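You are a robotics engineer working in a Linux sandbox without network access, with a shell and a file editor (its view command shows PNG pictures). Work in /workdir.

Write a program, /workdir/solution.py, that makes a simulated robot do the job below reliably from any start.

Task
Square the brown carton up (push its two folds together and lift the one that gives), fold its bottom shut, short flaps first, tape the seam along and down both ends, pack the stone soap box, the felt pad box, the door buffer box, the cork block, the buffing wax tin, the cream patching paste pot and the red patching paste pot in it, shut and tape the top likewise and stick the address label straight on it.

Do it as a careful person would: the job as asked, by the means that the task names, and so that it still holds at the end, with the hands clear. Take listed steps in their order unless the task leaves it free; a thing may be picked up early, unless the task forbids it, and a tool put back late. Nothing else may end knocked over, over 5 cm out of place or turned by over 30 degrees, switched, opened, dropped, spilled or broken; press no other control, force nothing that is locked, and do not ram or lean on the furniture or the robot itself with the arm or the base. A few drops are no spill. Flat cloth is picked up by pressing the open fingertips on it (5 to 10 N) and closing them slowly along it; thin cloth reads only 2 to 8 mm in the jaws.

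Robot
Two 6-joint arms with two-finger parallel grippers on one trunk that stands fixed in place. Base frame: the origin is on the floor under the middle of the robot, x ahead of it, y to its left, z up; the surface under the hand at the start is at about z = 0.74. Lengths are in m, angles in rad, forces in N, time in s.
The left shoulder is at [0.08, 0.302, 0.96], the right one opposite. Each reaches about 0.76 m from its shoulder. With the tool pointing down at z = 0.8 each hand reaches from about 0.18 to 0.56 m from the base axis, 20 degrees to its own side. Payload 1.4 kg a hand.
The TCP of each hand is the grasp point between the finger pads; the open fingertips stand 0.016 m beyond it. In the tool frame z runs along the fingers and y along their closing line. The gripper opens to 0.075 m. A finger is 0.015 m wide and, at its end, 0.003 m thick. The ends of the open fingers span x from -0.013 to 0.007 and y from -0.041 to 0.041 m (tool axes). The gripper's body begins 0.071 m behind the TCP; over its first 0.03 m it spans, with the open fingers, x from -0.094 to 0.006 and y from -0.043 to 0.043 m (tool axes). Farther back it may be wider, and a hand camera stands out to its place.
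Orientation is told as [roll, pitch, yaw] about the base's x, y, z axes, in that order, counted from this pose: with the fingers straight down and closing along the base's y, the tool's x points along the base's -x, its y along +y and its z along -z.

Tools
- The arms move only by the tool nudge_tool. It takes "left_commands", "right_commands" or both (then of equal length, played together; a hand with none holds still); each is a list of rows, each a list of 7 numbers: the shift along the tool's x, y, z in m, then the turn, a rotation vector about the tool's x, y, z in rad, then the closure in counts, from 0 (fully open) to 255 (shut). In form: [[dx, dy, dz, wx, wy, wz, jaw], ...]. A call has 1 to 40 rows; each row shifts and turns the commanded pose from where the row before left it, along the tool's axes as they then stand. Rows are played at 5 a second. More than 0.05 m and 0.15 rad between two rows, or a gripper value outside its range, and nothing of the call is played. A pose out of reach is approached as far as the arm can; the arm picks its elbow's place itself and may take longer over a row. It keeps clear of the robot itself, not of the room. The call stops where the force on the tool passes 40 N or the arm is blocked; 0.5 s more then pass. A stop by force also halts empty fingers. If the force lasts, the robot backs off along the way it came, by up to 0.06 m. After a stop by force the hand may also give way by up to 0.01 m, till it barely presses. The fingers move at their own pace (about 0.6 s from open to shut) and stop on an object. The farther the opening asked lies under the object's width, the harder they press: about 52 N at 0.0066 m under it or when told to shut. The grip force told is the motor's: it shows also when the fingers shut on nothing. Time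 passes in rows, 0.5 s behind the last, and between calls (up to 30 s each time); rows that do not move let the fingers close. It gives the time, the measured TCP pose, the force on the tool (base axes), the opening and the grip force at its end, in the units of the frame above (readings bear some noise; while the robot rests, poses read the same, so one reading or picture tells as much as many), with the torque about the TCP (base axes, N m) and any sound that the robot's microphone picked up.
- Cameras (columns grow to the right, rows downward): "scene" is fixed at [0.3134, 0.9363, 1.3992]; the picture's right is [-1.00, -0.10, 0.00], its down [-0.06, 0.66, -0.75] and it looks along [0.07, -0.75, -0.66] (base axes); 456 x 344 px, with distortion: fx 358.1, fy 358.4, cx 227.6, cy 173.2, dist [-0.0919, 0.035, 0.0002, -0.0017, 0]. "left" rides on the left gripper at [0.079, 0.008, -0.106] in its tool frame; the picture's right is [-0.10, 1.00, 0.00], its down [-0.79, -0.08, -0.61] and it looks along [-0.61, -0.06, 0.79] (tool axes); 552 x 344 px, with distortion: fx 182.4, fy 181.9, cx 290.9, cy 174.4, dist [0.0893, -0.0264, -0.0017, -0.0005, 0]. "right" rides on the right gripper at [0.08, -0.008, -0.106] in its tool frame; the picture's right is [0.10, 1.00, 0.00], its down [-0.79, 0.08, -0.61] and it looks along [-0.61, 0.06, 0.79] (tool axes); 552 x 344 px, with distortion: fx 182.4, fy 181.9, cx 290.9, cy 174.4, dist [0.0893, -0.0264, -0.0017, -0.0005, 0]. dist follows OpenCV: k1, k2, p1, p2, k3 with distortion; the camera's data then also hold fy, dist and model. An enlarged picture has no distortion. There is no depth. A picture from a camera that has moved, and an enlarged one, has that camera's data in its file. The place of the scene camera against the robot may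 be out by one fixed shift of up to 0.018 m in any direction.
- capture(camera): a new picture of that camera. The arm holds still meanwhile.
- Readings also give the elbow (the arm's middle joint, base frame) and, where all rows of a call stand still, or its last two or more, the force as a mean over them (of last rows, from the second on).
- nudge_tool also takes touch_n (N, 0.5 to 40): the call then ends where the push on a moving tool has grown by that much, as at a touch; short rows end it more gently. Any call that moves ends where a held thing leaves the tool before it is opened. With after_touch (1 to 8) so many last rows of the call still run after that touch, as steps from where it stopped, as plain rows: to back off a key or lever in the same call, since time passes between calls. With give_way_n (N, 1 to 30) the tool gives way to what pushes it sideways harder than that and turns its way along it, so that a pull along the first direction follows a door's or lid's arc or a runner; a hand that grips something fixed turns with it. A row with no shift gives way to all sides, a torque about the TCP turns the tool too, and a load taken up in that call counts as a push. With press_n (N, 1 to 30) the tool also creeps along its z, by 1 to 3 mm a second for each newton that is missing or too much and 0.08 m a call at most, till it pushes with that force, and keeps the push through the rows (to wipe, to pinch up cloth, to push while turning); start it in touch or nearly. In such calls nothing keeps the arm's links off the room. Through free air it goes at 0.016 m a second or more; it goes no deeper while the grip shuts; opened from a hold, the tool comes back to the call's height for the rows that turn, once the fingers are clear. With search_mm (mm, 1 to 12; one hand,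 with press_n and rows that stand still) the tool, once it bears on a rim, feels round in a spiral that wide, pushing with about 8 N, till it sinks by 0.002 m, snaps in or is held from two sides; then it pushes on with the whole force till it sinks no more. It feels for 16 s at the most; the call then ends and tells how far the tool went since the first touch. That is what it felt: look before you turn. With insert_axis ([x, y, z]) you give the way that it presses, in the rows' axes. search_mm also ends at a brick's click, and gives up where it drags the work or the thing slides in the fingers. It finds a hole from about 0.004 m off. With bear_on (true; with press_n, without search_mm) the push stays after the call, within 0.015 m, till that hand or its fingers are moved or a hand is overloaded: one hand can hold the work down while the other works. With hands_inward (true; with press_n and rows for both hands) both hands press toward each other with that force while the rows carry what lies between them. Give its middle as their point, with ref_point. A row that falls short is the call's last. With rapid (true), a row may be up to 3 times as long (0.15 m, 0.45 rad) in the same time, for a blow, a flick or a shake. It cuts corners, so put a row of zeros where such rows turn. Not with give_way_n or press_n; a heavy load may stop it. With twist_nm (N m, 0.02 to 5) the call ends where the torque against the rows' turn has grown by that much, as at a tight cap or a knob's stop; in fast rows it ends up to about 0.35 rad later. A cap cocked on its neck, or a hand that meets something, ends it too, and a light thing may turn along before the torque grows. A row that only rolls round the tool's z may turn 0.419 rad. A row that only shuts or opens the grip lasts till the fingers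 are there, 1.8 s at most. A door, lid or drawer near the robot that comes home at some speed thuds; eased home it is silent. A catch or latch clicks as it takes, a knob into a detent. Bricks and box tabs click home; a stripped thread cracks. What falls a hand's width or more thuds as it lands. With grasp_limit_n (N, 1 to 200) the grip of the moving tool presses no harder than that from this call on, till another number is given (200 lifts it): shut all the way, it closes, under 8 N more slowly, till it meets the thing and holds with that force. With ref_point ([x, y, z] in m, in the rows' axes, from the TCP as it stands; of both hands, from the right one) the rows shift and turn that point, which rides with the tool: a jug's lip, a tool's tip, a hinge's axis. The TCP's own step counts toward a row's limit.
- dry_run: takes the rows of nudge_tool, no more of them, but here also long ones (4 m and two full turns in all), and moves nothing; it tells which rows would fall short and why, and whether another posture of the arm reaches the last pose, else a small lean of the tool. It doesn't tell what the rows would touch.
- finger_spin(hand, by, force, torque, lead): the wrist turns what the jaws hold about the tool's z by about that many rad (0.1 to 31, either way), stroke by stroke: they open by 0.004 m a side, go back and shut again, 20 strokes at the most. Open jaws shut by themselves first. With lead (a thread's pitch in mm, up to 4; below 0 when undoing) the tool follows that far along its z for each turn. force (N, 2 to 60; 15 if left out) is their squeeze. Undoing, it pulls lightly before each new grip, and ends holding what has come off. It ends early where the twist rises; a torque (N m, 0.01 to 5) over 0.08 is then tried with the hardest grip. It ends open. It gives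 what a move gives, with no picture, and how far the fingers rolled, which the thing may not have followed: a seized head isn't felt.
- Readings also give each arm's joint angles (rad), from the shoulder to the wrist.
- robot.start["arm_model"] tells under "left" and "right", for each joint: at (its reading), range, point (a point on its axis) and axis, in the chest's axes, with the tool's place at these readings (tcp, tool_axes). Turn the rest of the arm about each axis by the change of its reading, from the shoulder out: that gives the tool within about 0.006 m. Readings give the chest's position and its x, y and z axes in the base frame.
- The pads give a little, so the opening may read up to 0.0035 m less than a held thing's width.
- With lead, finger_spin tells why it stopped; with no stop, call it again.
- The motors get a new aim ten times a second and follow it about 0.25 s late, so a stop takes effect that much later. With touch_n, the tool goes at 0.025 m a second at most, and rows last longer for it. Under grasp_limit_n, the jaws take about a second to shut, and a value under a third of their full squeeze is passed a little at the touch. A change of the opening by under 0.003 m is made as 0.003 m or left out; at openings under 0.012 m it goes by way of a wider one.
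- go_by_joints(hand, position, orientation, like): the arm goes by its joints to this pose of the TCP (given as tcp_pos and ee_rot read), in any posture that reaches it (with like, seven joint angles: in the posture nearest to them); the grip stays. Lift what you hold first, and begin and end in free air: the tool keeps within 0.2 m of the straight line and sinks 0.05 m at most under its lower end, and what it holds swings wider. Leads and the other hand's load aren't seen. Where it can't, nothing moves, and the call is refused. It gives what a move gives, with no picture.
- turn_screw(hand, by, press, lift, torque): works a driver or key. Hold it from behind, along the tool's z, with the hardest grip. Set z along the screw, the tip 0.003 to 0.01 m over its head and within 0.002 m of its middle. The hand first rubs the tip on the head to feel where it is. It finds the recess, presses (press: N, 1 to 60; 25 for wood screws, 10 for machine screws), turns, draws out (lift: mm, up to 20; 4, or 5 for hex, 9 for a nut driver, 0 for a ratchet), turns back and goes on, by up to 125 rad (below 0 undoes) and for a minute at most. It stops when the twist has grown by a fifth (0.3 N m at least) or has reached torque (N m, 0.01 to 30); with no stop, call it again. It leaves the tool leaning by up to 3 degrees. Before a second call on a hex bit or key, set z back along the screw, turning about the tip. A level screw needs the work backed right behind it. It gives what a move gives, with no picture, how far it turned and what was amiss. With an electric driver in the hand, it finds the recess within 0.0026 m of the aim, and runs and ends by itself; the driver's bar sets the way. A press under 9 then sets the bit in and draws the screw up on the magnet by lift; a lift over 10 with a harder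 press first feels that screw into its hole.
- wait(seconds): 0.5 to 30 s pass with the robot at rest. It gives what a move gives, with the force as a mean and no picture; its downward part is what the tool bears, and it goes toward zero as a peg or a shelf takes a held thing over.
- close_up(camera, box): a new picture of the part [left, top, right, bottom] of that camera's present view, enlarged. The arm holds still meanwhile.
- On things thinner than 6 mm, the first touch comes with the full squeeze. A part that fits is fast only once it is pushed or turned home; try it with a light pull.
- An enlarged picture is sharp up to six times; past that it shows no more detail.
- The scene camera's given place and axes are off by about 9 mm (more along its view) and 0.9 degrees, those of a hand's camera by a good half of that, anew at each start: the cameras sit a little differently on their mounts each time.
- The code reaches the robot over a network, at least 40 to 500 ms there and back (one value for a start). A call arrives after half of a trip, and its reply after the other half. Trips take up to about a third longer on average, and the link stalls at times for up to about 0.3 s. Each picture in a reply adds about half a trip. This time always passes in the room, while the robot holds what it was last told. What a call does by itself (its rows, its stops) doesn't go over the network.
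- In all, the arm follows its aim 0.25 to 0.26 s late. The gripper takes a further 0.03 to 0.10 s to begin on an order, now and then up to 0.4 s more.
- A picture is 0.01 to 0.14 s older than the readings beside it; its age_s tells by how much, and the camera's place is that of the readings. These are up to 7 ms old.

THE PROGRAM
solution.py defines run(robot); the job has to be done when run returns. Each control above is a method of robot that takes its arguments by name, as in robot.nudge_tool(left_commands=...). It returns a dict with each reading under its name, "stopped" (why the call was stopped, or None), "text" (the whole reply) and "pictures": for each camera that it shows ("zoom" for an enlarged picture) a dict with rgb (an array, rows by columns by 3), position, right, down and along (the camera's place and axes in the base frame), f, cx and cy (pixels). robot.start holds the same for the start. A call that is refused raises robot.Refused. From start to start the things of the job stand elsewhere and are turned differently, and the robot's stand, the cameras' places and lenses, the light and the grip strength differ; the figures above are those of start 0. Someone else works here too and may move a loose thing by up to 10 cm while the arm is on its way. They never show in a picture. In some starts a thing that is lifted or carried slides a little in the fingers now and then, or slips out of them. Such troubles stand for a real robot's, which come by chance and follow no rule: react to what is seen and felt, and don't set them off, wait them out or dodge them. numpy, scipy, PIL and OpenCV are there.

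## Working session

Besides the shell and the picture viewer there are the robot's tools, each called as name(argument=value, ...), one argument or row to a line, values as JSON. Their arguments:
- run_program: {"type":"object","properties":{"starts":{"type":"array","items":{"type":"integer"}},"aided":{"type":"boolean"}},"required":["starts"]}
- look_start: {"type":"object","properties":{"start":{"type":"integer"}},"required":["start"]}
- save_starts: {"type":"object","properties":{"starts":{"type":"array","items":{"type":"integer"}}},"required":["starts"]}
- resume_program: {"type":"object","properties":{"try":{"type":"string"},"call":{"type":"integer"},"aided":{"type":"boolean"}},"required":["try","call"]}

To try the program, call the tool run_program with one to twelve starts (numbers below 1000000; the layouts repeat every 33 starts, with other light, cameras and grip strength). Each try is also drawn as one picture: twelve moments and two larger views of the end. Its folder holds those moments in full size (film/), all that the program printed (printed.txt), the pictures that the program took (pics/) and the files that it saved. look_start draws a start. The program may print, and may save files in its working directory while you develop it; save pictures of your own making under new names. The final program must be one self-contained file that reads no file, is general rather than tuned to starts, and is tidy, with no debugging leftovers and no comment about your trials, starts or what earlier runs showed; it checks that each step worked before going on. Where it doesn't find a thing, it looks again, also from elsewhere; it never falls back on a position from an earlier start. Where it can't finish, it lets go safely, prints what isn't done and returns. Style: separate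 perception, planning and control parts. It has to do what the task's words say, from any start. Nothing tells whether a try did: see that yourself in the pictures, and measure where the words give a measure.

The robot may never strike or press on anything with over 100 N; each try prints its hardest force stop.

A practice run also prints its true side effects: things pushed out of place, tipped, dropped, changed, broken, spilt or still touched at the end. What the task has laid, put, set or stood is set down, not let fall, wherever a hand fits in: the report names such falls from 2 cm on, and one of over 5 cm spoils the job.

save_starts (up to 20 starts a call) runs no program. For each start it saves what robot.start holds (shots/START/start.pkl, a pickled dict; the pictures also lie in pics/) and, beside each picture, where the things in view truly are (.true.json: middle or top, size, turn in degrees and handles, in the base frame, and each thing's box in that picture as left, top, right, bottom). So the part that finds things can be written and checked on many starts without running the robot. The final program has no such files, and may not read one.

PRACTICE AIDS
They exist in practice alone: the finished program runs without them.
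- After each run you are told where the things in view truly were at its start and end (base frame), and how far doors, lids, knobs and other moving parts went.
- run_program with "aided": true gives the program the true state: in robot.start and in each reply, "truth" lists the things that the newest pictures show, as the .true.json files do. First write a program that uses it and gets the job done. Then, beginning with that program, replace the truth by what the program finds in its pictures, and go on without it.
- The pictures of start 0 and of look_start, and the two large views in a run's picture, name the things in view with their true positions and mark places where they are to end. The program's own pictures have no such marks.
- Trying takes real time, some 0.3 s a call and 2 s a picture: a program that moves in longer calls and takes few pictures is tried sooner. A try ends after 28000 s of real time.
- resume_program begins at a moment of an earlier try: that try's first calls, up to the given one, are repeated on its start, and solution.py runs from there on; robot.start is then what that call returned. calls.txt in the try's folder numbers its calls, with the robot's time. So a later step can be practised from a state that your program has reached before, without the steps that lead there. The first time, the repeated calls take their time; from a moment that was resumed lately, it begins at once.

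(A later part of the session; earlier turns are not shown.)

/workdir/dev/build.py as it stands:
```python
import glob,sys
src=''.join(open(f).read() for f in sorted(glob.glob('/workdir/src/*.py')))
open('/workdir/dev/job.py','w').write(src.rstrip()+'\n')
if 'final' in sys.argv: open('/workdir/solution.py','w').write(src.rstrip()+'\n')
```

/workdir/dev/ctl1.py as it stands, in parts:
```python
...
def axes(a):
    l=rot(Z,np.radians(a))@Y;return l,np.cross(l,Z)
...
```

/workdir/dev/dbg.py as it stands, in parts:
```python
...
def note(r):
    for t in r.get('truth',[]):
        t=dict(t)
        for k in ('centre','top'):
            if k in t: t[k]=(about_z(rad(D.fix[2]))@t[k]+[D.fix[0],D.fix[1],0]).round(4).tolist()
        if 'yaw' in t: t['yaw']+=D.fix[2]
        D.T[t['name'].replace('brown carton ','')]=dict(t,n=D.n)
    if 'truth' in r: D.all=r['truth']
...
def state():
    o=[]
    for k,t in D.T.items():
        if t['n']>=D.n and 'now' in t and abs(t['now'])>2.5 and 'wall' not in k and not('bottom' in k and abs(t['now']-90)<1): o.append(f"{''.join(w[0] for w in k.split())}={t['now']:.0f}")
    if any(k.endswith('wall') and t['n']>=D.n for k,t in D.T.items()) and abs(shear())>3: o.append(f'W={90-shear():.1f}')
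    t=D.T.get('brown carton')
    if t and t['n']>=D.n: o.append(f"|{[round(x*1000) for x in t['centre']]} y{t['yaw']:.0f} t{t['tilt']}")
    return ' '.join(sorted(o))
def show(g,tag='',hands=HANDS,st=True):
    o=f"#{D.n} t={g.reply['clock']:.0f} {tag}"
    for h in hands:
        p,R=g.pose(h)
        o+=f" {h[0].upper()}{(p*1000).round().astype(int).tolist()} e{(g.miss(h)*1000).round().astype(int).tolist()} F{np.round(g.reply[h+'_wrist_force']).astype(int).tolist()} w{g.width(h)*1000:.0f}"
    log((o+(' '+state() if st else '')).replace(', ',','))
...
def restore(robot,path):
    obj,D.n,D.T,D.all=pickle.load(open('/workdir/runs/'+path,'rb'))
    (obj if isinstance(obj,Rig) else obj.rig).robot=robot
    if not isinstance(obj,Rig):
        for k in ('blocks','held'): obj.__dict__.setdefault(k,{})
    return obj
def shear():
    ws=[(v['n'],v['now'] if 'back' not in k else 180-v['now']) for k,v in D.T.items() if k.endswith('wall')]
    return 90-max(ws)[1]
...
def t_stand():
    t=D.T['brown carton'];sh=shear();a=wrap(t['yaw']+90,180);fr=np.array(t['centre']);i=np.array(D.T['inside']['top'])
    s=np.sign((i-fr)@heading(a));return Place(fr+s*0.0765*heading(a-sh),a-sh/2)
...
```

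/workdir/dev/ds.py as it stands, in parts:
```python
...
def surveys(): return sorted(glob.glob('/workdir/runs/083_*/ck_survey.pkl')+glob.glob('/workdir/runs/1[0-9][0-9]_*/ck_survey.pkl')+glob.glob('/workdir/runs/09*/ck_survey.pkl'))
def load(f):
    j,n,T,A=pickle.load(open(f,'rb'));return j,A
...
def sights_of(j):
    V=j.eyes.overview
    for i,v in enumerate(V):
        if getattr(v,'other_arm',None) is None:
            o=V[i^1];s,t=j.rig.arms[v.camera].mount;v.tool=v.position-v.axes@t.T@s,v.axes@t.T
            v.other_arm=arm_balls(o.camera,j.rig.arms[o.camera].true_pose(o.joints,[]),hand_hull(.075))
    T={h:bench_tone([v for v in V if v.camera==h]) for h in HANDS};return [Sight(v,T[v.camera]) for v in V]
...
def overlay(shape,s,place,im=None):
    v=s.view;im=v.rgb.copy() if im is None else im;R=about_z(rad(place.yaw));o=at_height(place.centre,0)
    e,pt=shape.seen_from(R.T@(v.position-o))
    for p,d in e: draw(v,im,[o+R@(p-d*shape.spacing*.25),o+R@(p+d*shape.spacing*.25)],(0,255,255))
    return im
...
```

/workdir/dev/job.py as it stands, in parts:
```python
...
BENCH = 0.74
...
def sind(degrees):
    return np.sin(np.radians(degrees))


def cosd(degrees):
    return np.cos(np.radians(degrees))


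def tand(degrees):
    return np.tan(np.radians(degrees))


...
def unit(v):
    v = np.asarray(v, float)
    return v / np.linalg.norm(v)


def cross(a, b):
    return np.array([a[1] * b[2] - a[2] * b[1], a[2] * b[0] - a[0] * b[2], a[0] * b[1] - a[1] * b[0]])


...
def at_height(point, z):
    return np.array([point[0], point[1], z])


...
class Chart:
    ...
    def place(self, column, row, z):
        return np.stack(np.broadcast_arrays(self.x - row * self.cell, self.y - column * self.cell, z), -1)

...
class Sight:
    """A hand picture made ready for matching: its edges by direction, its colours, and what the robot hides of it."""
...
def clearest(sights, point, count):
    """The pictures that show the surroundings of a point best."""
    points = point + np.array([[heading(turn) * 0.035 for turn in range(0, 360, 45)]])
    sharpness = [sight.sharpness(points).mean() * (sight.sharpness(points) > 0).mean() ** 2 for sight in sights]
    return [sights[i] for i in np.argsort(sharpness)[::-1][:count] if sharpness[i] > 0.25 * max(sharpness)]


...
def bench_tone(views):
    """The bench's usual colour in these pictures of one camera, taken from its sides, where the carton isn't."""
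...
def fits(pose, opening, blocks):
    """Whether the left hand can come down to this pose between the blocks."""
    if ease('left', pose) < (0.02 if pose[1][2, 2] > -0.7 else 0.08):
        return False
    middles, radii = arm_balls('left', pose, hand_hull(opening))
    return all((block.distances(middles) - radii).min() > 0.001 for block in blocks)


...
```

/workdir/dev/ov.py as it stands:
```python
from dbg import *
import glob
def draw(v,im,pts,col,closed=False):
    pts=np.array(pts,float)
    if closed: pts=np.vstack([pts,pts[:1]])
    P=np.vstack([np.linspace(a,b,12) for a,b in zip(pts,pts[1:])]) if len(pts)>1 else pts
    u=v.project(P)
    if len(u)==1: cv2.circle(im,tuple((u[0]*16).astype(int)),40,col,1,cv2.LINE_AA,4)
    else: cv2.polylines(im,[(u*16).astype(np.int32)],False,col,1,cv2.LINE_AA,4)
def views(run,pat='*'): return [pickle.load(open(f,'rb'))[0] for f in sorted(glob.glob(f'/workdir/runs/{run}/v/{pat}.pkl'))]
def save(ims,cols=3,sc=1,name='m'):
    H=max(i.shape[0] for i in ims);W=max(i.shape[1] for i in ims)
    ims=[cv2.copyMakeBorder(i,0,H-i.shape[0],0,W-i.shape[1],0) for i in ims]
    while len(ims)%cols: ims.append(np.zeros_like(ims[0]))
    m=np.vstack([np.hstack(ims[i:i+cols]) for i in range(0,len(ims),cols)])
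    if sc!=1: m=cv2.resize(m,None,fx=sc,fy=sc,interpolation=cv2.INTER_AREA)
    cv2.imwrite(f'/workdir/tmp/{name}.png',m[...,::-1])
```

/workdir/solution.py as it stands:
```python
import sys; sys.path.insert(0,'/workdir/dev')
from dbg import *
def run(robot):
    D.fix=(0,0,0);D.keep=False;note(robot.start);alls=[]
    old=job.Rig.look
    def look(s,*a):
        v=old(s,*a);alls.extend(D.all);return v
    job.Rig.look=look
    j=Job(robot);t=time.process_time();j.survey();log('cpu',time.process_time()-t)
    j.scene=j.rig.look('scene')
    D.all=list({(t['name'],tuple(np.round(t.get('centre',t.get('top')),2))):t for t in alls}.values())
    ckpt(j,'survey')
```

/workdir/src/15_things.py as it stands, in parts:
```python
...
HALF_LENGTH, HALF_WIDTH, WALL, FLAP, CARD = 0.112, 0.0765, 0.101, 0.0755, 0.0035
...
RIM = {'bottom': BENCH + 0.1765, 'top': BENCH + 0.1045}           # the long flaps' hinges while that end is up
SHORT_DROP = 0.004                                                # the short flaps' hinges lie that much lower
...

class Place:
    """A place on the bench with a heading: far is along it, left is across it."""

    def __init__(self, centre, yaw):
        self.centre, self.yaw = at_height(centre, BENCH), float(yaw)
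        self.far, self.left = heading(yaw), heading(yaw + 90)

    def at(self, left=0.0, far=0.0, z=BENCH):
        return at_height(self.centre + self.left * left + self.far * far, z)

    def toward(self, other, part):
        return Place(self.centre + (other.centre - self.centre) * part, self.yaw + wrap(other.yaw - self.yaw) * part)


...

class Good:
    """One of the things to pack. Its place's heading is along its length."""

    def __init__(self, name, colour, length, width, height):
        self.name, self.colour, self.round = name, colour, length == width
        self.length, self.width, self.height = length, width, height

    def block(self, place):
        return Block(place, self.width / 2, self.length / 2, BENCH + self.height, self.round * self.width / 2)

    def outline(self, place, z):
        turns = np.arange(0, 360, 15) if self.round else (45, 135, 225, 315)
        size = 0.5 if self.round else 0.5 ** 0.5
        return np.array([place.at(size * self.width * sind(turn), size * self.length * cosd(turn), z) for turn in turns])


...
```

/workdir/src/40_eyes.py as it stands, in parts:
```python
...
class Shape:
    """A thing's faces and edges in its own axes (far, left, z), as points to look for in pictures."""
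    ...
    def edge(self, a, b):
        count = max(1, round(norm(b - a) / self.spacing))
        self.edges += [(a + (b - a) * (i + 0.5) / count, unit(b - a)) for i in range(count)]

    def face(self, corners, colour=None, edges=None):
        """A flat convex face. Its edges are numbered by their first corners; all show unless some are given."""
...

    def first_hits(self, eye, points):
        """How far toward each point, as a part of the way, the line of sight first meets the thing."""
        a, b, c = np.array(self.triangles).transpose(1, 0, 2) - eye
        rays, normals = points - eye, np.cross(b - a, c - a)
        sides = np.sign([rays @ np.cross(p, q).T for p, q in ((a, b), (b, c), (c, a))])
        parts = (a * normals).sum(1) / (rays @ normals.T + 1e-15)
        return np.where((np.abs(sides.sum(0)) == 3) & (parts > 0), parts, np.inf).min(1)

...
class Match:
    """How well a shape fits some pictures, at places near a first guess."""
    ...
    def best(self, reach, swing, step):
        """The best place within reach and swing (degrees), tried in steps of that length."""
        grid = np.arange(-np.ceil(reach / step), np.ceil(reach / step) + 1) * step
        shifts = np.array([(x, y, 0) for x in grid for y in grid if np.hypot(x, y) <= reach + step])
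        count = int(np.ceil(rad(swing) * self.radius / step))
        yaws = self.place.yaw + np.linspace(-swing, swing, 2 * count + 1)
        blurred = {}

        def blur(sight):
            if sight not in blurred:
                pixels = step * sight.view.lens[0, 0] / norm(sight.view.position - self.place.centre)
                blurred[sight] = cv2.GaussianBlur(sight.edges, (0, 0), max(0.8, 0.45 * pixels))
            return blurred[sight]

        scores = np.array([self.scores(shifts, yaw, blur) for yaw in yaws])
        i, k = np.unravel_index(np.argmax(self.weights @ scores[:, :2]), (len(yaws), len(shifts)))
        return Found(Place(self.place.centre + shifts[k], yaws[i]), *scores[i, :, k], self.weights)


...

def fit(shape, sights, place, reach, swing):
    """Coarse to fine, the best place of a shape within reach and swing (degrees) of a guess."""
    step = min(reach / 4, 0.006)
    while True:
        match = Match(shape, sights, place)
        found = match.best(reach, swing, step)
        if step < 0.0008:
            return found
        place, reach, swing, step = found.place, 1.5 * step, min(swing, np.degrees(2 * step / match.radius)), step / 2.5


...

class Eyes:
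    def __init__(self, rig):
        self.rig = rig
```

View /workdir/tmp/m.png

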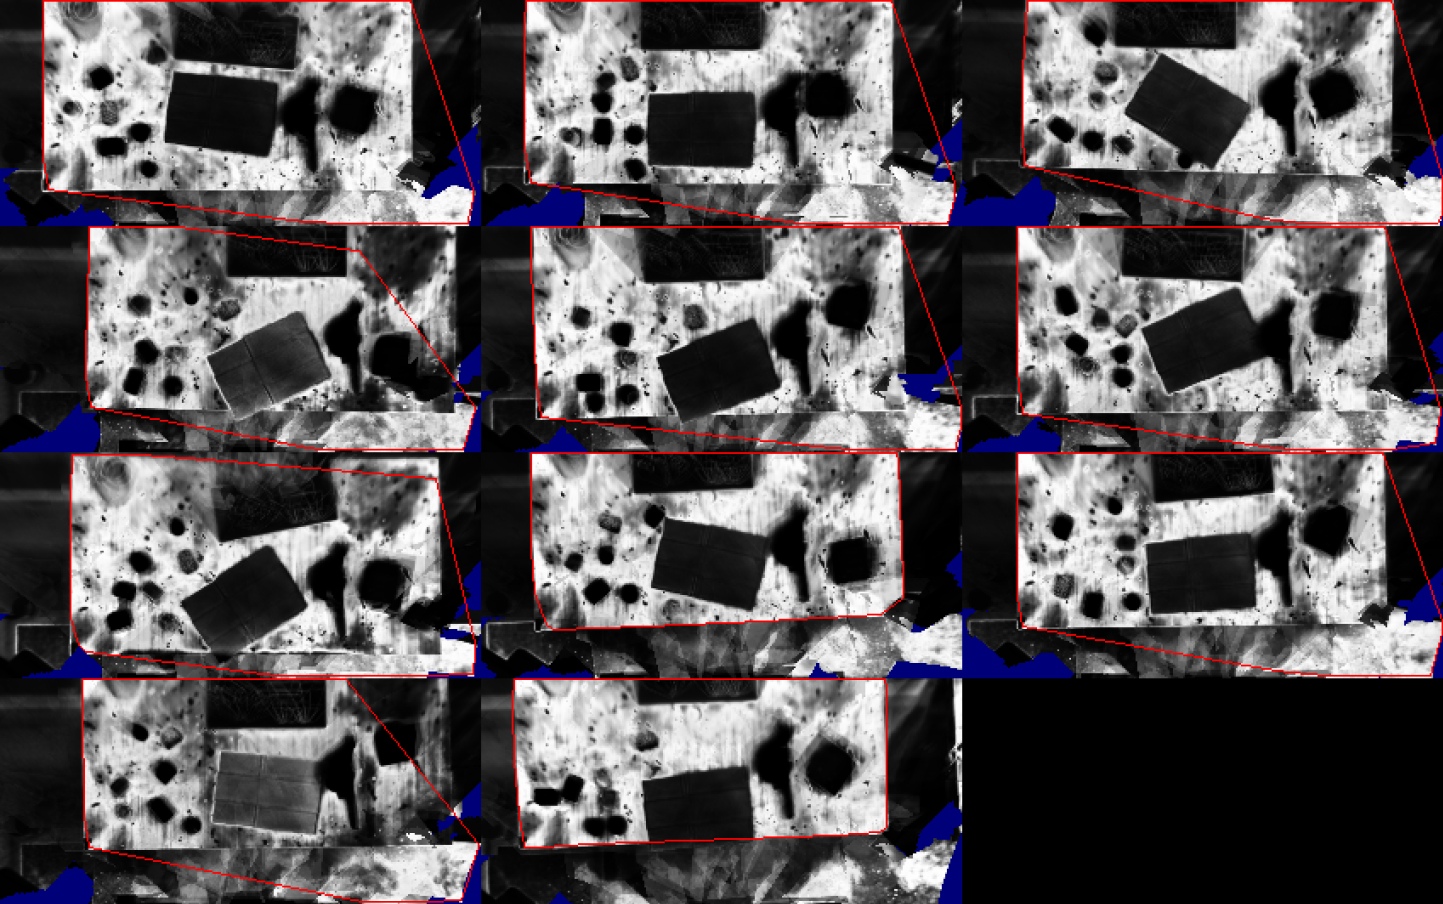

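```bash
cd /workdir; python3 - <<'E'
p='src/40_eyes.py';s=open(p).read()
s=s.replace('''    def first_hits(self, eye, points):''','''    def sheet(self, corners, colour, edges, margin=0.01):
        """A face of one colour, which ends at those of its edges that show."""
        corners = np.asarray(corners, float)
        self.face(corners, colour, edges)
        for i in edges:
            a, b = corners[i], corners[(i + 1) % len(corners)]
            outward = unit(cross(b - a, cross(b - a, corners.mean(0) - a))) * margin
            self.around += [(colour, a + (b - a) * part + outward) for part in (0.15, 0.5, 0.85)]
        return self

    def first_hits(self, eye, points):''')
s=s.replace('''def fit(shape, sights, place, reach, swing):
    """Coarse to fine, the best place of a shape within reach and swing (degrees) of a guess."""
    step = min(reach / 4, 0.006)
''','''def fit(shape, sights, place, reach, swing):
    """Coarse to fine, the best place of a shape within reach and swing (degrees) of a guess."""
    step = min(reach / 4, max(0.006, reach / 14))
''')
s=s.replace('''class Eyes:
    def __init__(self, rig):
        self.rig = rig
''','''def bench_shape():
    """The bench's near edge and ends, from the middle of that edge."""
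    shape = Shape(0.03)
    for side in (-1, 1):
        for corners in ([(0, side * 0.2), (0, side * BENCH_HALF), (0.04, side * BENCH_HALF), (0.04, side * 0.2)],
                        [(0, side * BENCH_HALF), (0.45, side * BENCH_HALF), (0.45, side * 0.61), (0, side * 0.61)]):
            shape.sheet([at_height(corner, BENCH) for corner in corners], 'bench', (0,), 0.02)
    return shape


def board_shape():
    """The leaflet that leans at the back of the bench, from the middle of its lower edge."""
    half = BOARD_LENGTH / 2
    corners = [(0, -half, BENCH), (0, half, BENCH), (BOARD_LEAN, half, BOARD_TOP), (BOARD_LEAN, -half, BOARD_TOP)]
    return Shape(0.025).sheet(corners, 'paper', range(4), 0.015)


def carton_shape(carton):
    shape = Shape(0.02)
    for corners, edges in carton.panels():
        shape.sheet(corners, 'card', edges)
    return shape


def fit_carton(carton, sights, reach, swing, unknown):
    """The carton as these pictures show it, and how well it fits. unknown gives a range for some of its angles."""
    def score(trial):
        return Match(carton_shape(trial), sights, trial.place).best(0, 0, 0.002).score

    for _ in range(2):
        carton = carton.changed(fit(carton_shape(carton), sights, carton.place, reach, swing).place)
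        for name, (low, high) in unknown.items():
            for angles in (np.linspace(low, high, 2 + int((high - low) / 3)), None):
                angles = carton.angles[name] + np.linspace(-2, 2, 5) if angles is None else angles
                carton = max((carton.changed(**{name: angle}) for angle in angles), key=score)
        reach, swing = 0.008, 3
    found = fit(carton_shape(carton), sights, carton.place, 0.004, 2)
    return carton.changed(found.place), found


class Eyes:
    def __init__(self, rig):
        self.rig = rig
''')
s=s.replace("""        shifts = np.array([(x, y, 0) for x in grid for y in grid if np.hypot(x, y) <= reach + step])""","""        shifts = np.array([(x, y, 0) for x in grid for y in grid if np.hypot(x, y) <= reach + step])""")
open(p,'w').write(s)
p='src/15_things.py';s=open(p).read()
s=s.replace('''

class Place:''','''
# The bench, and the leaflet that leans back on it.
BENCH_HALF, BOARD_LENGTH, BOARD_LEAN, BOARD_TOP = 0.654, 0.42, 0.135, BENCH + 0.265


class Place:''')
s=s.replace('''class Good:''','''class Carton:
    """The squared carton. Its open end is up or, while it lies, toward the robot.

    end is 'bottom' or 'top': which that end is. Its flaps' angles are counted inward from straight."""

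    def __init__(self, place, end, lying, **angles):
        self.place, self.end, self.lying = place, end, lying
        self.angles = {'shear': 0.0, 'left': 0.0, 'right': 0.0, 'far': 0.0, 'near': 0.0, **angles}

    def changed(self, place=None, **angles):
        return Carton(place or self.place, self.end, self.lying, **{**self.angles, **angles})

    def panels(self):
        """The corners (far, left, z) of each wall and flap, and which of its edges show."""
        far, left = HALF_WIDTH + 0.001, HALF_LENGTH + 0.001
        skew = far * tand(self.angles['shear'])
        ring = np.array([(far, left + skew, 0), (far, skew - left, 0), (-far, -left - skew, 0), (-far, left - skew, 0)])
        rim, panels = RIM[self.end], []
        for i, name in enumerate(('far', 'right', 'near', 'left')):
            a, b, angle = ring[i], ring[(i + 1) % 4], self.angles[name]
            hinge, bent = Z * (rim - SHORT_DROP * (i % 2)), abs(angle) > 15
            flap = FLAP * (Z * cosd(angle) + unit(cross(b - a, Z)) * sind(angle))
            panels.append(([a + Z * BENCH, b + Z * BENCH, b + hinge, a + hinge], (0, 1, 2, 3) if bent else (0, 1, 3)))
            panels.append(([a + hinge, b + hinge, b + hinge + flap, a + hinge + flap], (1, 2, 3)))
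        if self.lying:
            panels = [([(rim - WALL / 2 - z, y, BENCH + far + 0.001 + x) for x, y, z in corners], edges) for corners, edges in panels]
        elif self.end == 'top':
            panels.append((ring + Z * (BENCH + 0.004), ()))
        return panels


class Good:''')
open(p,'w').write(s)
E
python3 dev/build.py; cd dev; cat > t_bench.py <<'E'
from ds import *
AL=pickle.load(open('aligned.pkl','rb'));ims=[]
for f in surveys():
    j,A=load(f);S=sights_of(j);g=AL[f]['gun'];t=time.time()
    b=fit(bench_shape(),S[::3]+S[-2:],Place([.26,0],0),.13,4);d=b.place.centre-g.centre
    o=f[18:25]+' bench %s rel %.3f %.3f %.1f s%.2f'%(fmt(b.place),d@b.place.far,d@b.place.left,b.place.yaw-g.yaw+7,b.score)
    SS=[S[0],S[1],*S[-4:-2]]
    b=fit(board_shape(),SS,Place([.72,0],0),.2,16);o+=' board %s e%.2f c%.2f v%.2f'%(fmt(b.place),b.edges,b.colours,b.in_view)
    print(o,'%.0fs'%(time.time()-t))
    if len(ims)<6: ims+=[overlay(board_shape(),s,b.place) for s in SS[1:3]]
save(ims,3)
E
python3 t_bench.py
```

```text
start33 bench (397,59,-1.6) rel -0.085 0.265 -2.0 s0.46 board (677,25,-5.0) e0.55 c0.31 v0.81 1s
start34 bench (382,53,0.3) rel -0.111 0.262 0.3 s0.38 board (729,78,-0.2) e0.64 c0.51 v0.74 1s
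start35 bench (298,-4,-1.7) rel -0.244 0.257 -0.3 s0.48 board (735,99,-1.3) e0.59 c0.50 v0.74 1s
start36 bench (350,-106,-1.5) rel -0.148 0.253 -0.8 s0.43 board (728,-159,0.3) e0.62 c0.49 v0.74 1s
start37 bench (384,4,2.5) rel -0.090 0.255 1.0 s0.50 board (709,64,1.6) e0.62 c0.39 v0.78 1s
start38 bench (247,3,0.5) rel -0.243 0.258 -0.3 s0.45 board (719,75,-2.8) e0.58 c0.35 v0.77 1s
start39 bench (303,-27,-3.7) rel -0.147 0.272 -3.9 s0.35 board (626,-130,11.2) e0.55 c0.40 v0.83 1s
start40 bench (300,9,2.5) rel -0.242 0.257 -0.2 s0.49 board (769,103,2.7) e0.66 c0.48 v0.71 1s
start41 bench (401,4,1.9) rel -0.128 0.257 0.8 s0.52 board (746,-39,5.1) e0.66 c0.28 v0.77 1s
start42 bench (305,-97,0.8) rel -0.242 0.252 -0.2 s0.50 board (730,-88,0.9) e0.61 c0.39 v0.76 1s
start43 bench (329,67,2.4) rel -0.243 0.260 -0.0 s0.67 board (820,85,2.0) e0.57 c0.32 v0.74 1s
```

View /workdir/tmp/m.png

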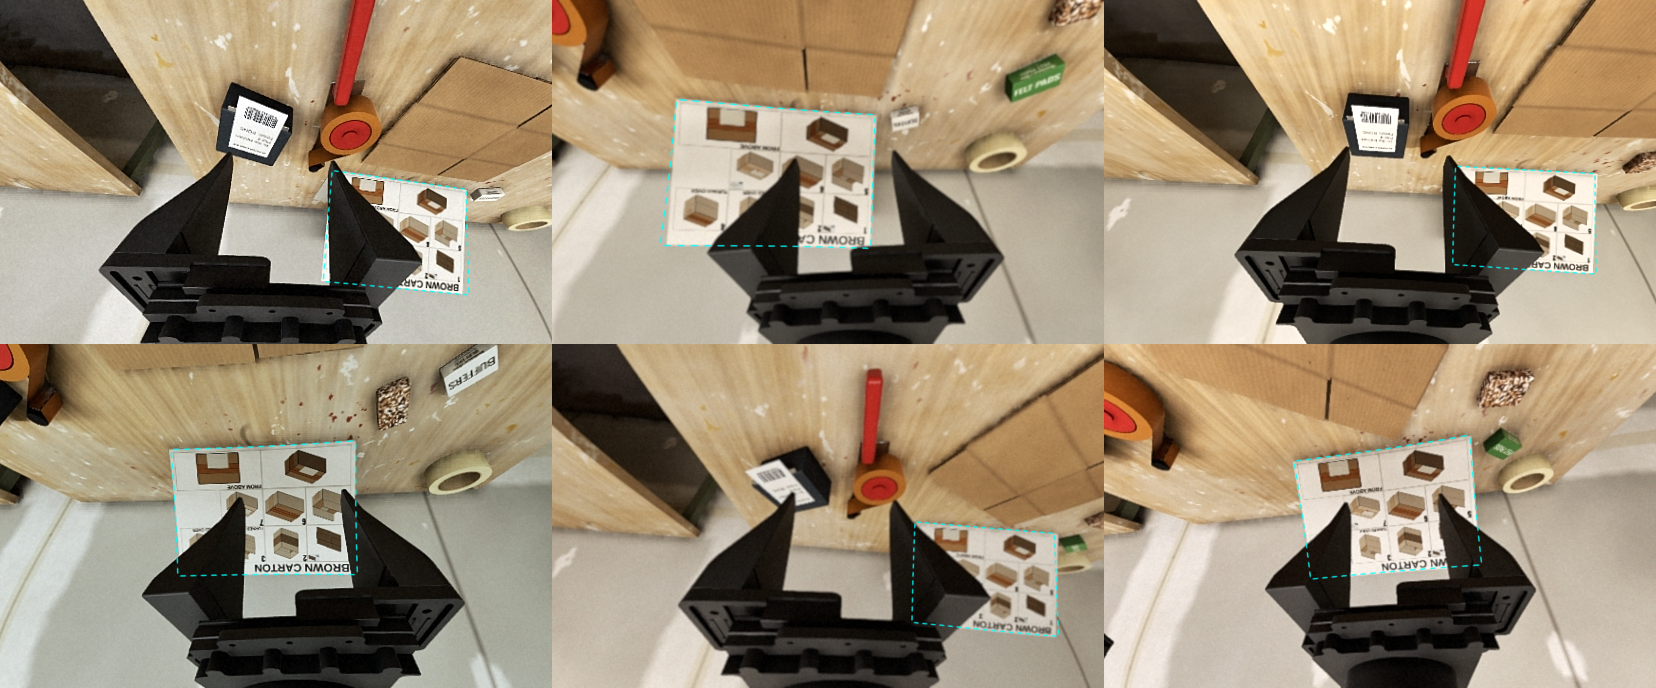

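```bash
cd /workdir/dev; cat > t_bench.py <<'E'
from ds import *
AL=pickle.load(open('aligned.pkl','rb'));ims=[]
for f in surveys():
    j,A=load(f);S=sights_of(j);g=AL[f]['gun'];t=time.time()
    SS=[s for p in ([.22,.45],[.22,.25],[.22,-.35],[.45,.65],[.45,-.65]) for s in clearest(S,np.array([*p,BENCH]),2)]
    b=fit(bench_shape(),SS,Place([.26,0],0),.13,4);d=b.place.centre-g.centre
    o=f[18:25]+' bench %s rel %.3f %.3f %.1f s%.2f'%(fmt(b.place),d@b.place.far,d@b.place.left,b.place.yaw-g.yaw+7,b.score)
    print(o,[S.index(s) for s in SS],'%.0fs'%(time.time()-t))
    if not ims: ims+=[overlay(bench_shape(),s,b.place) for s in SS[:6]]
save(ims,3,.8)
E
python3 t_bench.py
```

```text
start33 bench (232,49,0.2) rel -0.243 0.257 -0.2 s0.95 [10, 2, 10, 18, 3, 19, 8, 0, 1, 17] 1s
start34 bench (254,44,-0.1) rel -0.242 0.252 -0.1 s0.85 [4, 10, 10, 14, 19, 21, 8, 0, 1, 23] 1s
start35 bench (297,-6,-1.6) rel -0.244 0.255 -0.2 s1.00 [10, 4, 10, 14, 3, 19, 8, 6, 1, 23] 1s
start36 bench (252,-107,-0.8) rel -0.242 0.252 -0.1 s0.92 [4, 10, 10, 14, 3, 19, 8, 4, 1, 23] 1s
start37 bench (237,2,1.3) rel -0.243 0.255 -0.1 s0.82 [10, 12, 18, 10, 3, 19, 8, 0, 1] 1s
start38 bench (247,2,0.6) rel -0.243 0.257 -0.2 s1.02 [10, 4, 10, 4, 19, 21, 8, 0, 23, 1] 1s
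start39 bench (188,-52,0.0) rel -0.244 0.255 -0.2 s0.83 [10, 4, 10, 4, 3, 19, 8, 0, 1, 23] 1s
start40 bench (300,6,2.5) rel -0.243 0.255 -0.1 s0.93 [10, 15, 10, 4, 19, 21, 8, 0, 23, 21] 1s
start41 bench (290,1,1.0) rel -0.243 0.254 -0.1 s0.90 [10, 18, 10, 3, 19, 8, 0, 1, 23] 1s
start42 bench (305,-98,0.8) rel -0.242 0.251 -0.1 s0.88 [10, 4, 10, 14, 19, 21, 8, 0, 1, 23] 1s
start43 bench (329,66,2.4) rel -0.243 0.259 0.0 s1.01 [12, 10, 20, 18, 19, 23, 8, 0, 1, 23] 1s
```

```bash
cd /workdir/dev; cat > t_cart.py <<'E'
from ds import *
j=restore(None,'033_start9/ck_survey.pkl');V=j.eyes.overview
TONE={h:bench_tone([v for v in V if v.camera==h]) for h in HANDS};ims=[]
def get(run,*ids):
    S=[];D.T={};
    for i in ids:
        v,A=pickle.load(open(glob.glob(f'/workdir/runs/{run}_start9/v/{i}_*.pkl')[0],'rb'));note({'truth':A})
        v.other_arm=(np.array([[0,0,-5.]]),np.array([.01]));s,t=j.rig.arms[v.camera].mount;v.tool=v.position-v.axes@t.T@s,v.axes@t.T
        S.append(Sight(v,TONE[v.camera]))
    return S
sh=(-12,12)
for run,ids,c,unk in (('073',('172_l','173_r'),Carton(Place([.425,.03],25),'top',False),dict(shear=sh)),
  ('077',('318_l',),Carton(Place([.425,.03],25),'top',False,left=-50,right=-50),dict(left=(-70,-20),right=(-70,-20))),
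  ('078',('341_l',),Carton(Place([.425,.03],25),'top',False,left=90,right=90),dict(left=(40,120),right=(40,120))),
  ('079',('360_r','361_l'),Carton(Place([.44,-.03],52),'top',False,left=90,right=90,far=50,near=50),dict(shear=sh,far=(10,90),near=(10,90))),
  ('079',('393_r','394_l'),Carton(Place([.44,-.03],52),'top',False,left=90,right=90,far=90,near=90),dict(shear=sh,far=(50,95),near=(50,95))),
  ('081',('401_r','402_l'),Carton(Place([.44,.07],5),'top',False,left=90,right=90,far=90,near=90),dict(shear=sh,far=(50,95),near=(50,95))),
  ('069',('105_r',),Carton(Place([.44,-.03],52),'bottom',False,left=90,right=90,far=50,near=50),dict(shear=sh,far=(10,90),near=(10,90)))):
    S=get(run,*ids);t=time.time();k,f=fit_carton(c,S,.05,15,unk)
    try: tr=fmt(t_stand())+' sh %.1f'%shear()
    except Exception as e: tr=''
    print(run,fmt(k.place),{a:round(k.angles[a]) for a in unk},'e%.2f c%.2f v%.2f'%(f.edges,f.colours,f.in_view),'%.1fs'%(time.time()-t),'TRUE',tr,state()[:60])
    ims+=[overlay(carton_shape(k),s,k.place) for s in S]
save(ims,4,.85)
E
python3 t_cart.py
```

```text
073 (473,11,28.6) {'shear': -1} e0.34 c0.33 v0.63 0.4s TRUE (453,8,-4.1) sh 2.6 |[529, 1, 792] y-93 t90
077 (413,41,25.3) {'left': -51, 'right': -52} e0.72 c0.20 v0.52 0.5s TRUE (414,44,23.9) sh 2.6 ltf=-53 rtf=-49 |[485, 73, 792] y-65 t90
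078 (423,35,24.3) {'left': 53, 'right': 90} e0.60 c0.22 v0.79 0.6s TRUE  ltf=92 rtf=89 |[486, 73, 792] y-65 t90
079 (445,-34,49.7) {'shear': 0, 'far': 59, 'near': 14} e0.61 c0.31 v0.58 1.1s TRUE  btf=52 ftf=52 ltf=92 rtf=89 |[489, 27, 792] y-40 t90
079 (439,-29,49.7) {'shear': 0, 'far': 86, 'near': 86} e0.48 c0.15 v0.65 0.9s TRUE  btf=90 ftf=90 ltf=92 rtf=90 |[489, 27, 792] y-40 t90
081 (427,121,-7.8) {'shear': 9, 'far': 74, 'near': 81} e0.00 c0.00 v0.00 0.9s TRUE (440,75,2.9) sh 2.6 btf=90 ftf=90 ltf=92 rtf=90 |[516, 78, 792] y-86 t90
069 (449,-22,43.8) {'shear': 0, 'far': 57, 'near': 49} e0.71 c0.39 v0.52 0.7s TRUE (435,-27,52.9) sh 2.6 bbf=52 fbf=52 lbf=92 rbf=91 |[388, -87, 866] y-36 t90
```

View /workdir/tmp/m.png

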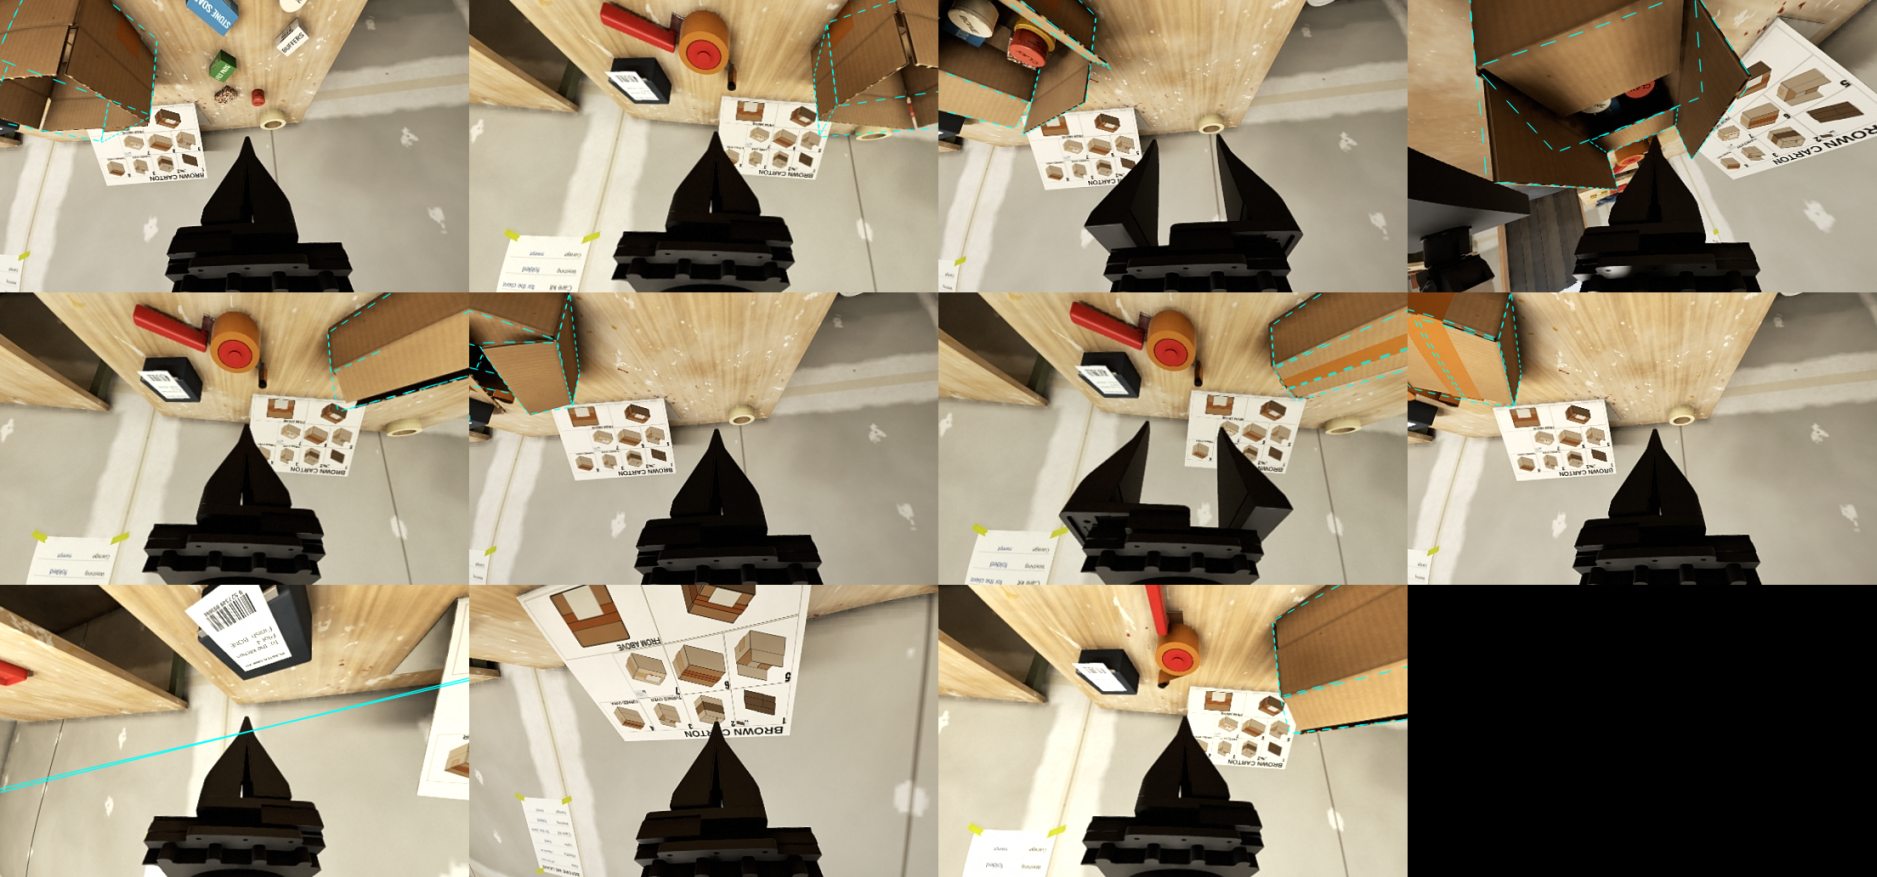

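```bash
cd /workdir/runs; for r in 036 048 051 052 068 069 071 072 073 076 078 079; do echo "== $r"; sed -n '3,40p' ${r}_start9/solution.py | cut -c1-230; done 2>/dev/null | head -150
```

```text
== 036
def run(robot):
    j=restore(robot,'033_start9/ck_survey.pkl');g=j.rig;g.look('scene')
    j.drag_flat(t_flat(),Place([.46,0.05],0));g.look('scene');ckpt(j,'drag')
    D.verbose=True;D.split=7
    j.fold_up(t_flat(),135);g.look('scene');g.wait(3);show(g);ckpt(j,'sq');D.split=12
    j.roll_over(t_lying(),Place([.46,0.0],0),(-.126,-.0783),(.126,.0783),(0,0.03));g.look('scene');show(g);ckpt(j,'t1')
== 048
def run(robot):
    j=restore(robot,'036_start9/ck_drag.pkl');g=rig=j.rig
    D.verbose=True
    for rise in (0,-.002,.002):
        f=t_flat();a=j.push_folds(f,rise)
        if a: break
    j.raise_walls(f,a);ckpt(j,'sq')
    j.stand_up(t_lying(),Place([.45,-0.02],30),0.1765);g.look('scene');show(g);ckpt(j,'t1')
    for s in (1,-1):
        c=t_stand();log(c.centre,c.yaw)
        H=c.at(s*HALF_LENGTH,0,RIM['bottom']-SHORT_DROP)
        j.bend_flap('right',H,c.left*s,72,.5)
        c=t_stand();H=c.at(s*HALF_LENGTH,0,RIM['bottom']-SHORT_DROP)
        j.crease_flap(H,c.left*s,c.far);zoom(g,c.at(0,0,.93),.2)
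    j.swing(right=REST['right']);ckpt(j,'short')
    for s in (1,-1):
        c=t_stand();log(c.centre,c.yaw)
        j.bend_flap('left',c.at(0,s*HALF_WIDTH,RIM['bottom']),c.far*s,75,8);zoom(g,c.at(0,0,.93),.2)
    ckpt(j,'long')
    c=t_stand();log(c.centre,c.yaw)
    g.play(g.path('left').swing(seam_pose(c,.085,RIM['bottom']+.08),opening=OPEN).line(seam_pose(c,.085,RIM['bottom']+.002),step=.012).hold(2,push=-Z*6))
    zoom(g,c.at(0,0,.93),.2);ckpt(j,'press')
== 051
def run(robot):
    j=restore(robot,'048_start9/ck_sq.pkl');g=rig=j.rig
    D.verbose=True
    j.stand_up(t_lying(),Place([.42,0.0],14),0.1765);g.look('scene');show(g);ckpt(j,'t1')
    if abs(shear())>6: return
    c=t_stand();log(c.centre,c.yaw)
    w=Rig.wait
    def ww(s,t):
        show(s,'hold');zoom(g,c.at(0,0,.95),.22);w(s,t);show(s,'held')
    Rig.wait=ww
    D.split=8
    j.fold_pair(lambda h,t:short_flap_pose(h,c,RIM['bottom'],t),146,20);zoom(g,c.at(0,0,.93),.2);ckpt(j,'short')
    c=t_stand();log(c.centre,c.yaw)
    j.fold_pair(lambda h,t:long_flap_pose(h,c,RIM['bottom'],t),92,10);zoom(g,c.at(0,0,.93),.2);ckpt(j,'long')
== 052
def run(robot):
    j=restore(robot,'051_start9/ck_t1.pkl');g=rig=j.rig
    D.verbose=True
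    c=t_stand();log(c.centre,c.yaw)
    w=Rig.wait
    def ww(s,t):
        show(s,'hold');zoom(g,c.at(0,0,.95),.22)
        if D.T['right bottom flap']['now']<60: raise Exception('x')
        w(s,t);show(s,'held')
    Rig.wait=ww
    D.split=6
    j.fold_pair(lambda h,t:short_flap_touch(h,c,RIM['bottom'],t),146,3.5,20);zoom(g,c.at(0,0,.93),.2);ckpt(j,'short')
    c=t_stand();log(c.centre,c.yaw)
    j.fold_pair(lambda h,t:long_flap_touch(h,c,RIM['bottom'],t),90,4.5,10);zoom(g,c.at(0,0,.93),.2);ckpt(j,'long')
== 068
def run(robot):
    j=restore(robot,'052_start9/ck_short.pkl');g=rig=j.rig
    D.verbose=True
    c=t_stand();log(c.centre,c.yaw);j.blocks['carton']=standing_block(c,0.995)
    g.play(*[j.travel(h,REST[h]) for h in HANDS])
    j.slide_by_flap(c,Place([.44,-.03],52),RIM['bottom']);g.look('scene')
    c=t_stand();log(c.centre,c.yaw);ckpt(j,'slid')
    j.fold_pair(c,RIM['bottom'],False);zoom(g,c.at(0,0,.93),.2)
    if D.T['back bottom flap']['now']<45: return
    c=t_stand();j.blocks['carton']=standing_block(c,0.965)
    g.play(*[j.travel(h,REST[h]) for h in HANDS]);g.look('right');ckpt(j,'long')
    gun=t_gun()
    j.take_gun(gun,False)
    spot=Place(gun.at(0,-0.05),70)
    j.lay_gun(spot,False);g.look('scene')
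    gun=t_gun();ckpt(j,'turned')
    j.take_gun(gun,True)
    g.play(g.path('right').line(within_reach('right',shifted(g.arms['right'].goal,[-0.08,0,0.1]))).swing(roller_pose(c,-0.2,0.95,5)))
    g.look('scene');ckpt(j,'gun')
    j.run_tape(c,RIM['bottom']+CARD/2);zoom(g,c.at(0,0,.93),.2);g.look('left');ckpt(j,'taped')
    g.play(g.path('right').swing(roller_pose(c,-0.15,1.0,5)))
    g.play(g.path('right').swing(within_reach('right',shifted(handle_pose(gun,True),[-0.08,0,0.14]))))
    j.lay_gun(gun,True)
    g.play(*[j.travel(h,REST[h]) for h in HANDS]);zoom(g,c.at(0,0,.93),.2);ckpt(j,'laid')
== 069
def run(robot):
    j=restore(robot,'068_start9/ck_slid.pkl');g=rig=j.rig
    D.verbose=True
    c=t_stand()
    j.fold_pair(c,RIM['bottom'],False);zoom(g,c.at(0,0,.93),.2)
    if D.T['back bottom flap']['now']<45: return
    c=t_stand();j.blocks['carton']=standing_block(c,0.965)
    g.play(*[j.travel(h,REST[h]) for h in HANDS]);g.look('right');ckpt(j,'long')
    gun=t_gun()
    j.take_gun(gun,False)
    spot=Place(gun.at(0,-0.05),70)
    j.lay_gun(spot,False);g.look('scene')
    gun=t_gun();ckpt(j,'turned')
    j.take_gun(gun,True)
    g.play(g.path('right').line(within_reach('right',shifted(g.arms['right'].goal,[-0.08,0,0.1]))).swing(roller_pose(c,-0.2,0.95,5)))
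    g.look('scene');ckpt(j,'gun')
    j.run_tape(c,RIM['bottom']+CARD/2);zoom(g,c.at(0,0,.93),.2);g.look('left');ckpt(j,'taped')
    g.play(g.path('right').swing(roller_pose(c,-0.15,1.0,5)))
    g.play(g.path('right').swing(within_reach('right',shifted(handle_pose(gun,True),[-0.08,0,0.14]))))
    j.lay_gun(gun,True)
    g.play(*[j.travel(h,REST[h]) for h in HANDS]);zoom(g,c.at(0,0,.93),.2);ckpt(j,'laid')
== 071
def run(robot):
    j=restore(robot,'069_start9/ck_gun.pkl');g=rig=j.rig
    D.verbose=True
    c=t_stand();gun=Place([.505,-.445],70);gun=Place(gun.at(-HANDLE_LEFT,-WORK_GRIP),70)
    j.run_tape(c,RIM['bottom']+CARD/2);zoom(g,c.at(0,0,.93),.2);g.look('left');ckpt(j,'taped')
    g.play(g.path('right').swing(roller_pose(c,-0.15,1.0,5)))
    g.play(g.path('right').swing(within_reach('right',shifted(handle_pose(gun,True),[-0.08,0,0.14]))))
    j.lay_gun(gun,True)
    j.blocks['carton']=standing_block(c,.92)
    g.play(*[j.travel(h,REST[h]) for h in HANDS]);g.look('scene');ckpt(j,'laid')
    for _ in range(3):
        j.swivel(t_stand(),Place([.44,0],0),.918);g.look('scene')
        if abs(t_stand().yaw)<5: break
    ckpt(j,'swiv')
    f=t_stand();log(f.centre,f.yaw)
    D.split=8
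    j.roll_over(f,Place([.48,0],0),(-.078,-.126),(.078,.054),np.array([0,-.005]));g.look('scene');ckpt(j,'t2')
    log(D.T['brown carton'],D.T['inside'])
== 072
def run(robot):
    j=restore(robot,'071_start9/ck_laid.pkl');g=rig=j.rig
    D.verbose=True;D.split=7
    f=t_stand();log(f.centre,f.yaw)
    j.roll_over(edge(f,.078),Place([.37,0],0),Place([.37,0],0),(-.118,.148));g.look('scene');ckpt(j,'t2')
    log(D.T['brown carton'],D.T['inside'])
    t=D.T['brown carton'];l=Place(t['centre'],wrap(t['yaw']+90,180));j.blocks['carton']=lying_block(l)
    j.roll_over(edge(l,.054),Place([.39,0],0),Place([.362,0],0),(-.078,.118));g.look('scene');ckpt(j,'t3')
    log(D.T['brown carton'],D.T['inside'])
    j.blocks['carton']=standing_block(Place([.44,0],0),.92)
    g.play(*[j.travel(h,REST[h]) for h in HANDS]);zoom(g,np.array([.44,0,.8]),.2);ckpt(j,'up')
== 073
def run(robot):
    j=restore(robot,'072_start9/ck_t2.pkl');g=rig=j.rig
    D.verbose=True;D.split=7
    t=D.T['brown carton'];l=Place(t['centre'],wrap(t['yaw']+90,180));j.blocks['carton']=lying_block(l)
    j.roll_over(edge(l,.054),Place([.39,0],0),Place([.362,0],0),(-.098,.12));g.look('scene');ckpt(j,'t3')
    log(D.T['brown carton'],D.T['inside'])
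    j.blocks['carton']=standing_block(Place([.44,0],0),.92)
    g.play(*[j.travel(h,REST[h]) for h in HANDS]);g.look('left');g.look('right');ckpt(j,'up')
== 076
spots=sorted((np.array([x,y,BENCH]) for x in np.arange(.36,.62,.02) for y in np.arange(.26,.58,.02)),key=lambda p:norm(p-[.42,.36,BENCH]))
def run(robot):
```

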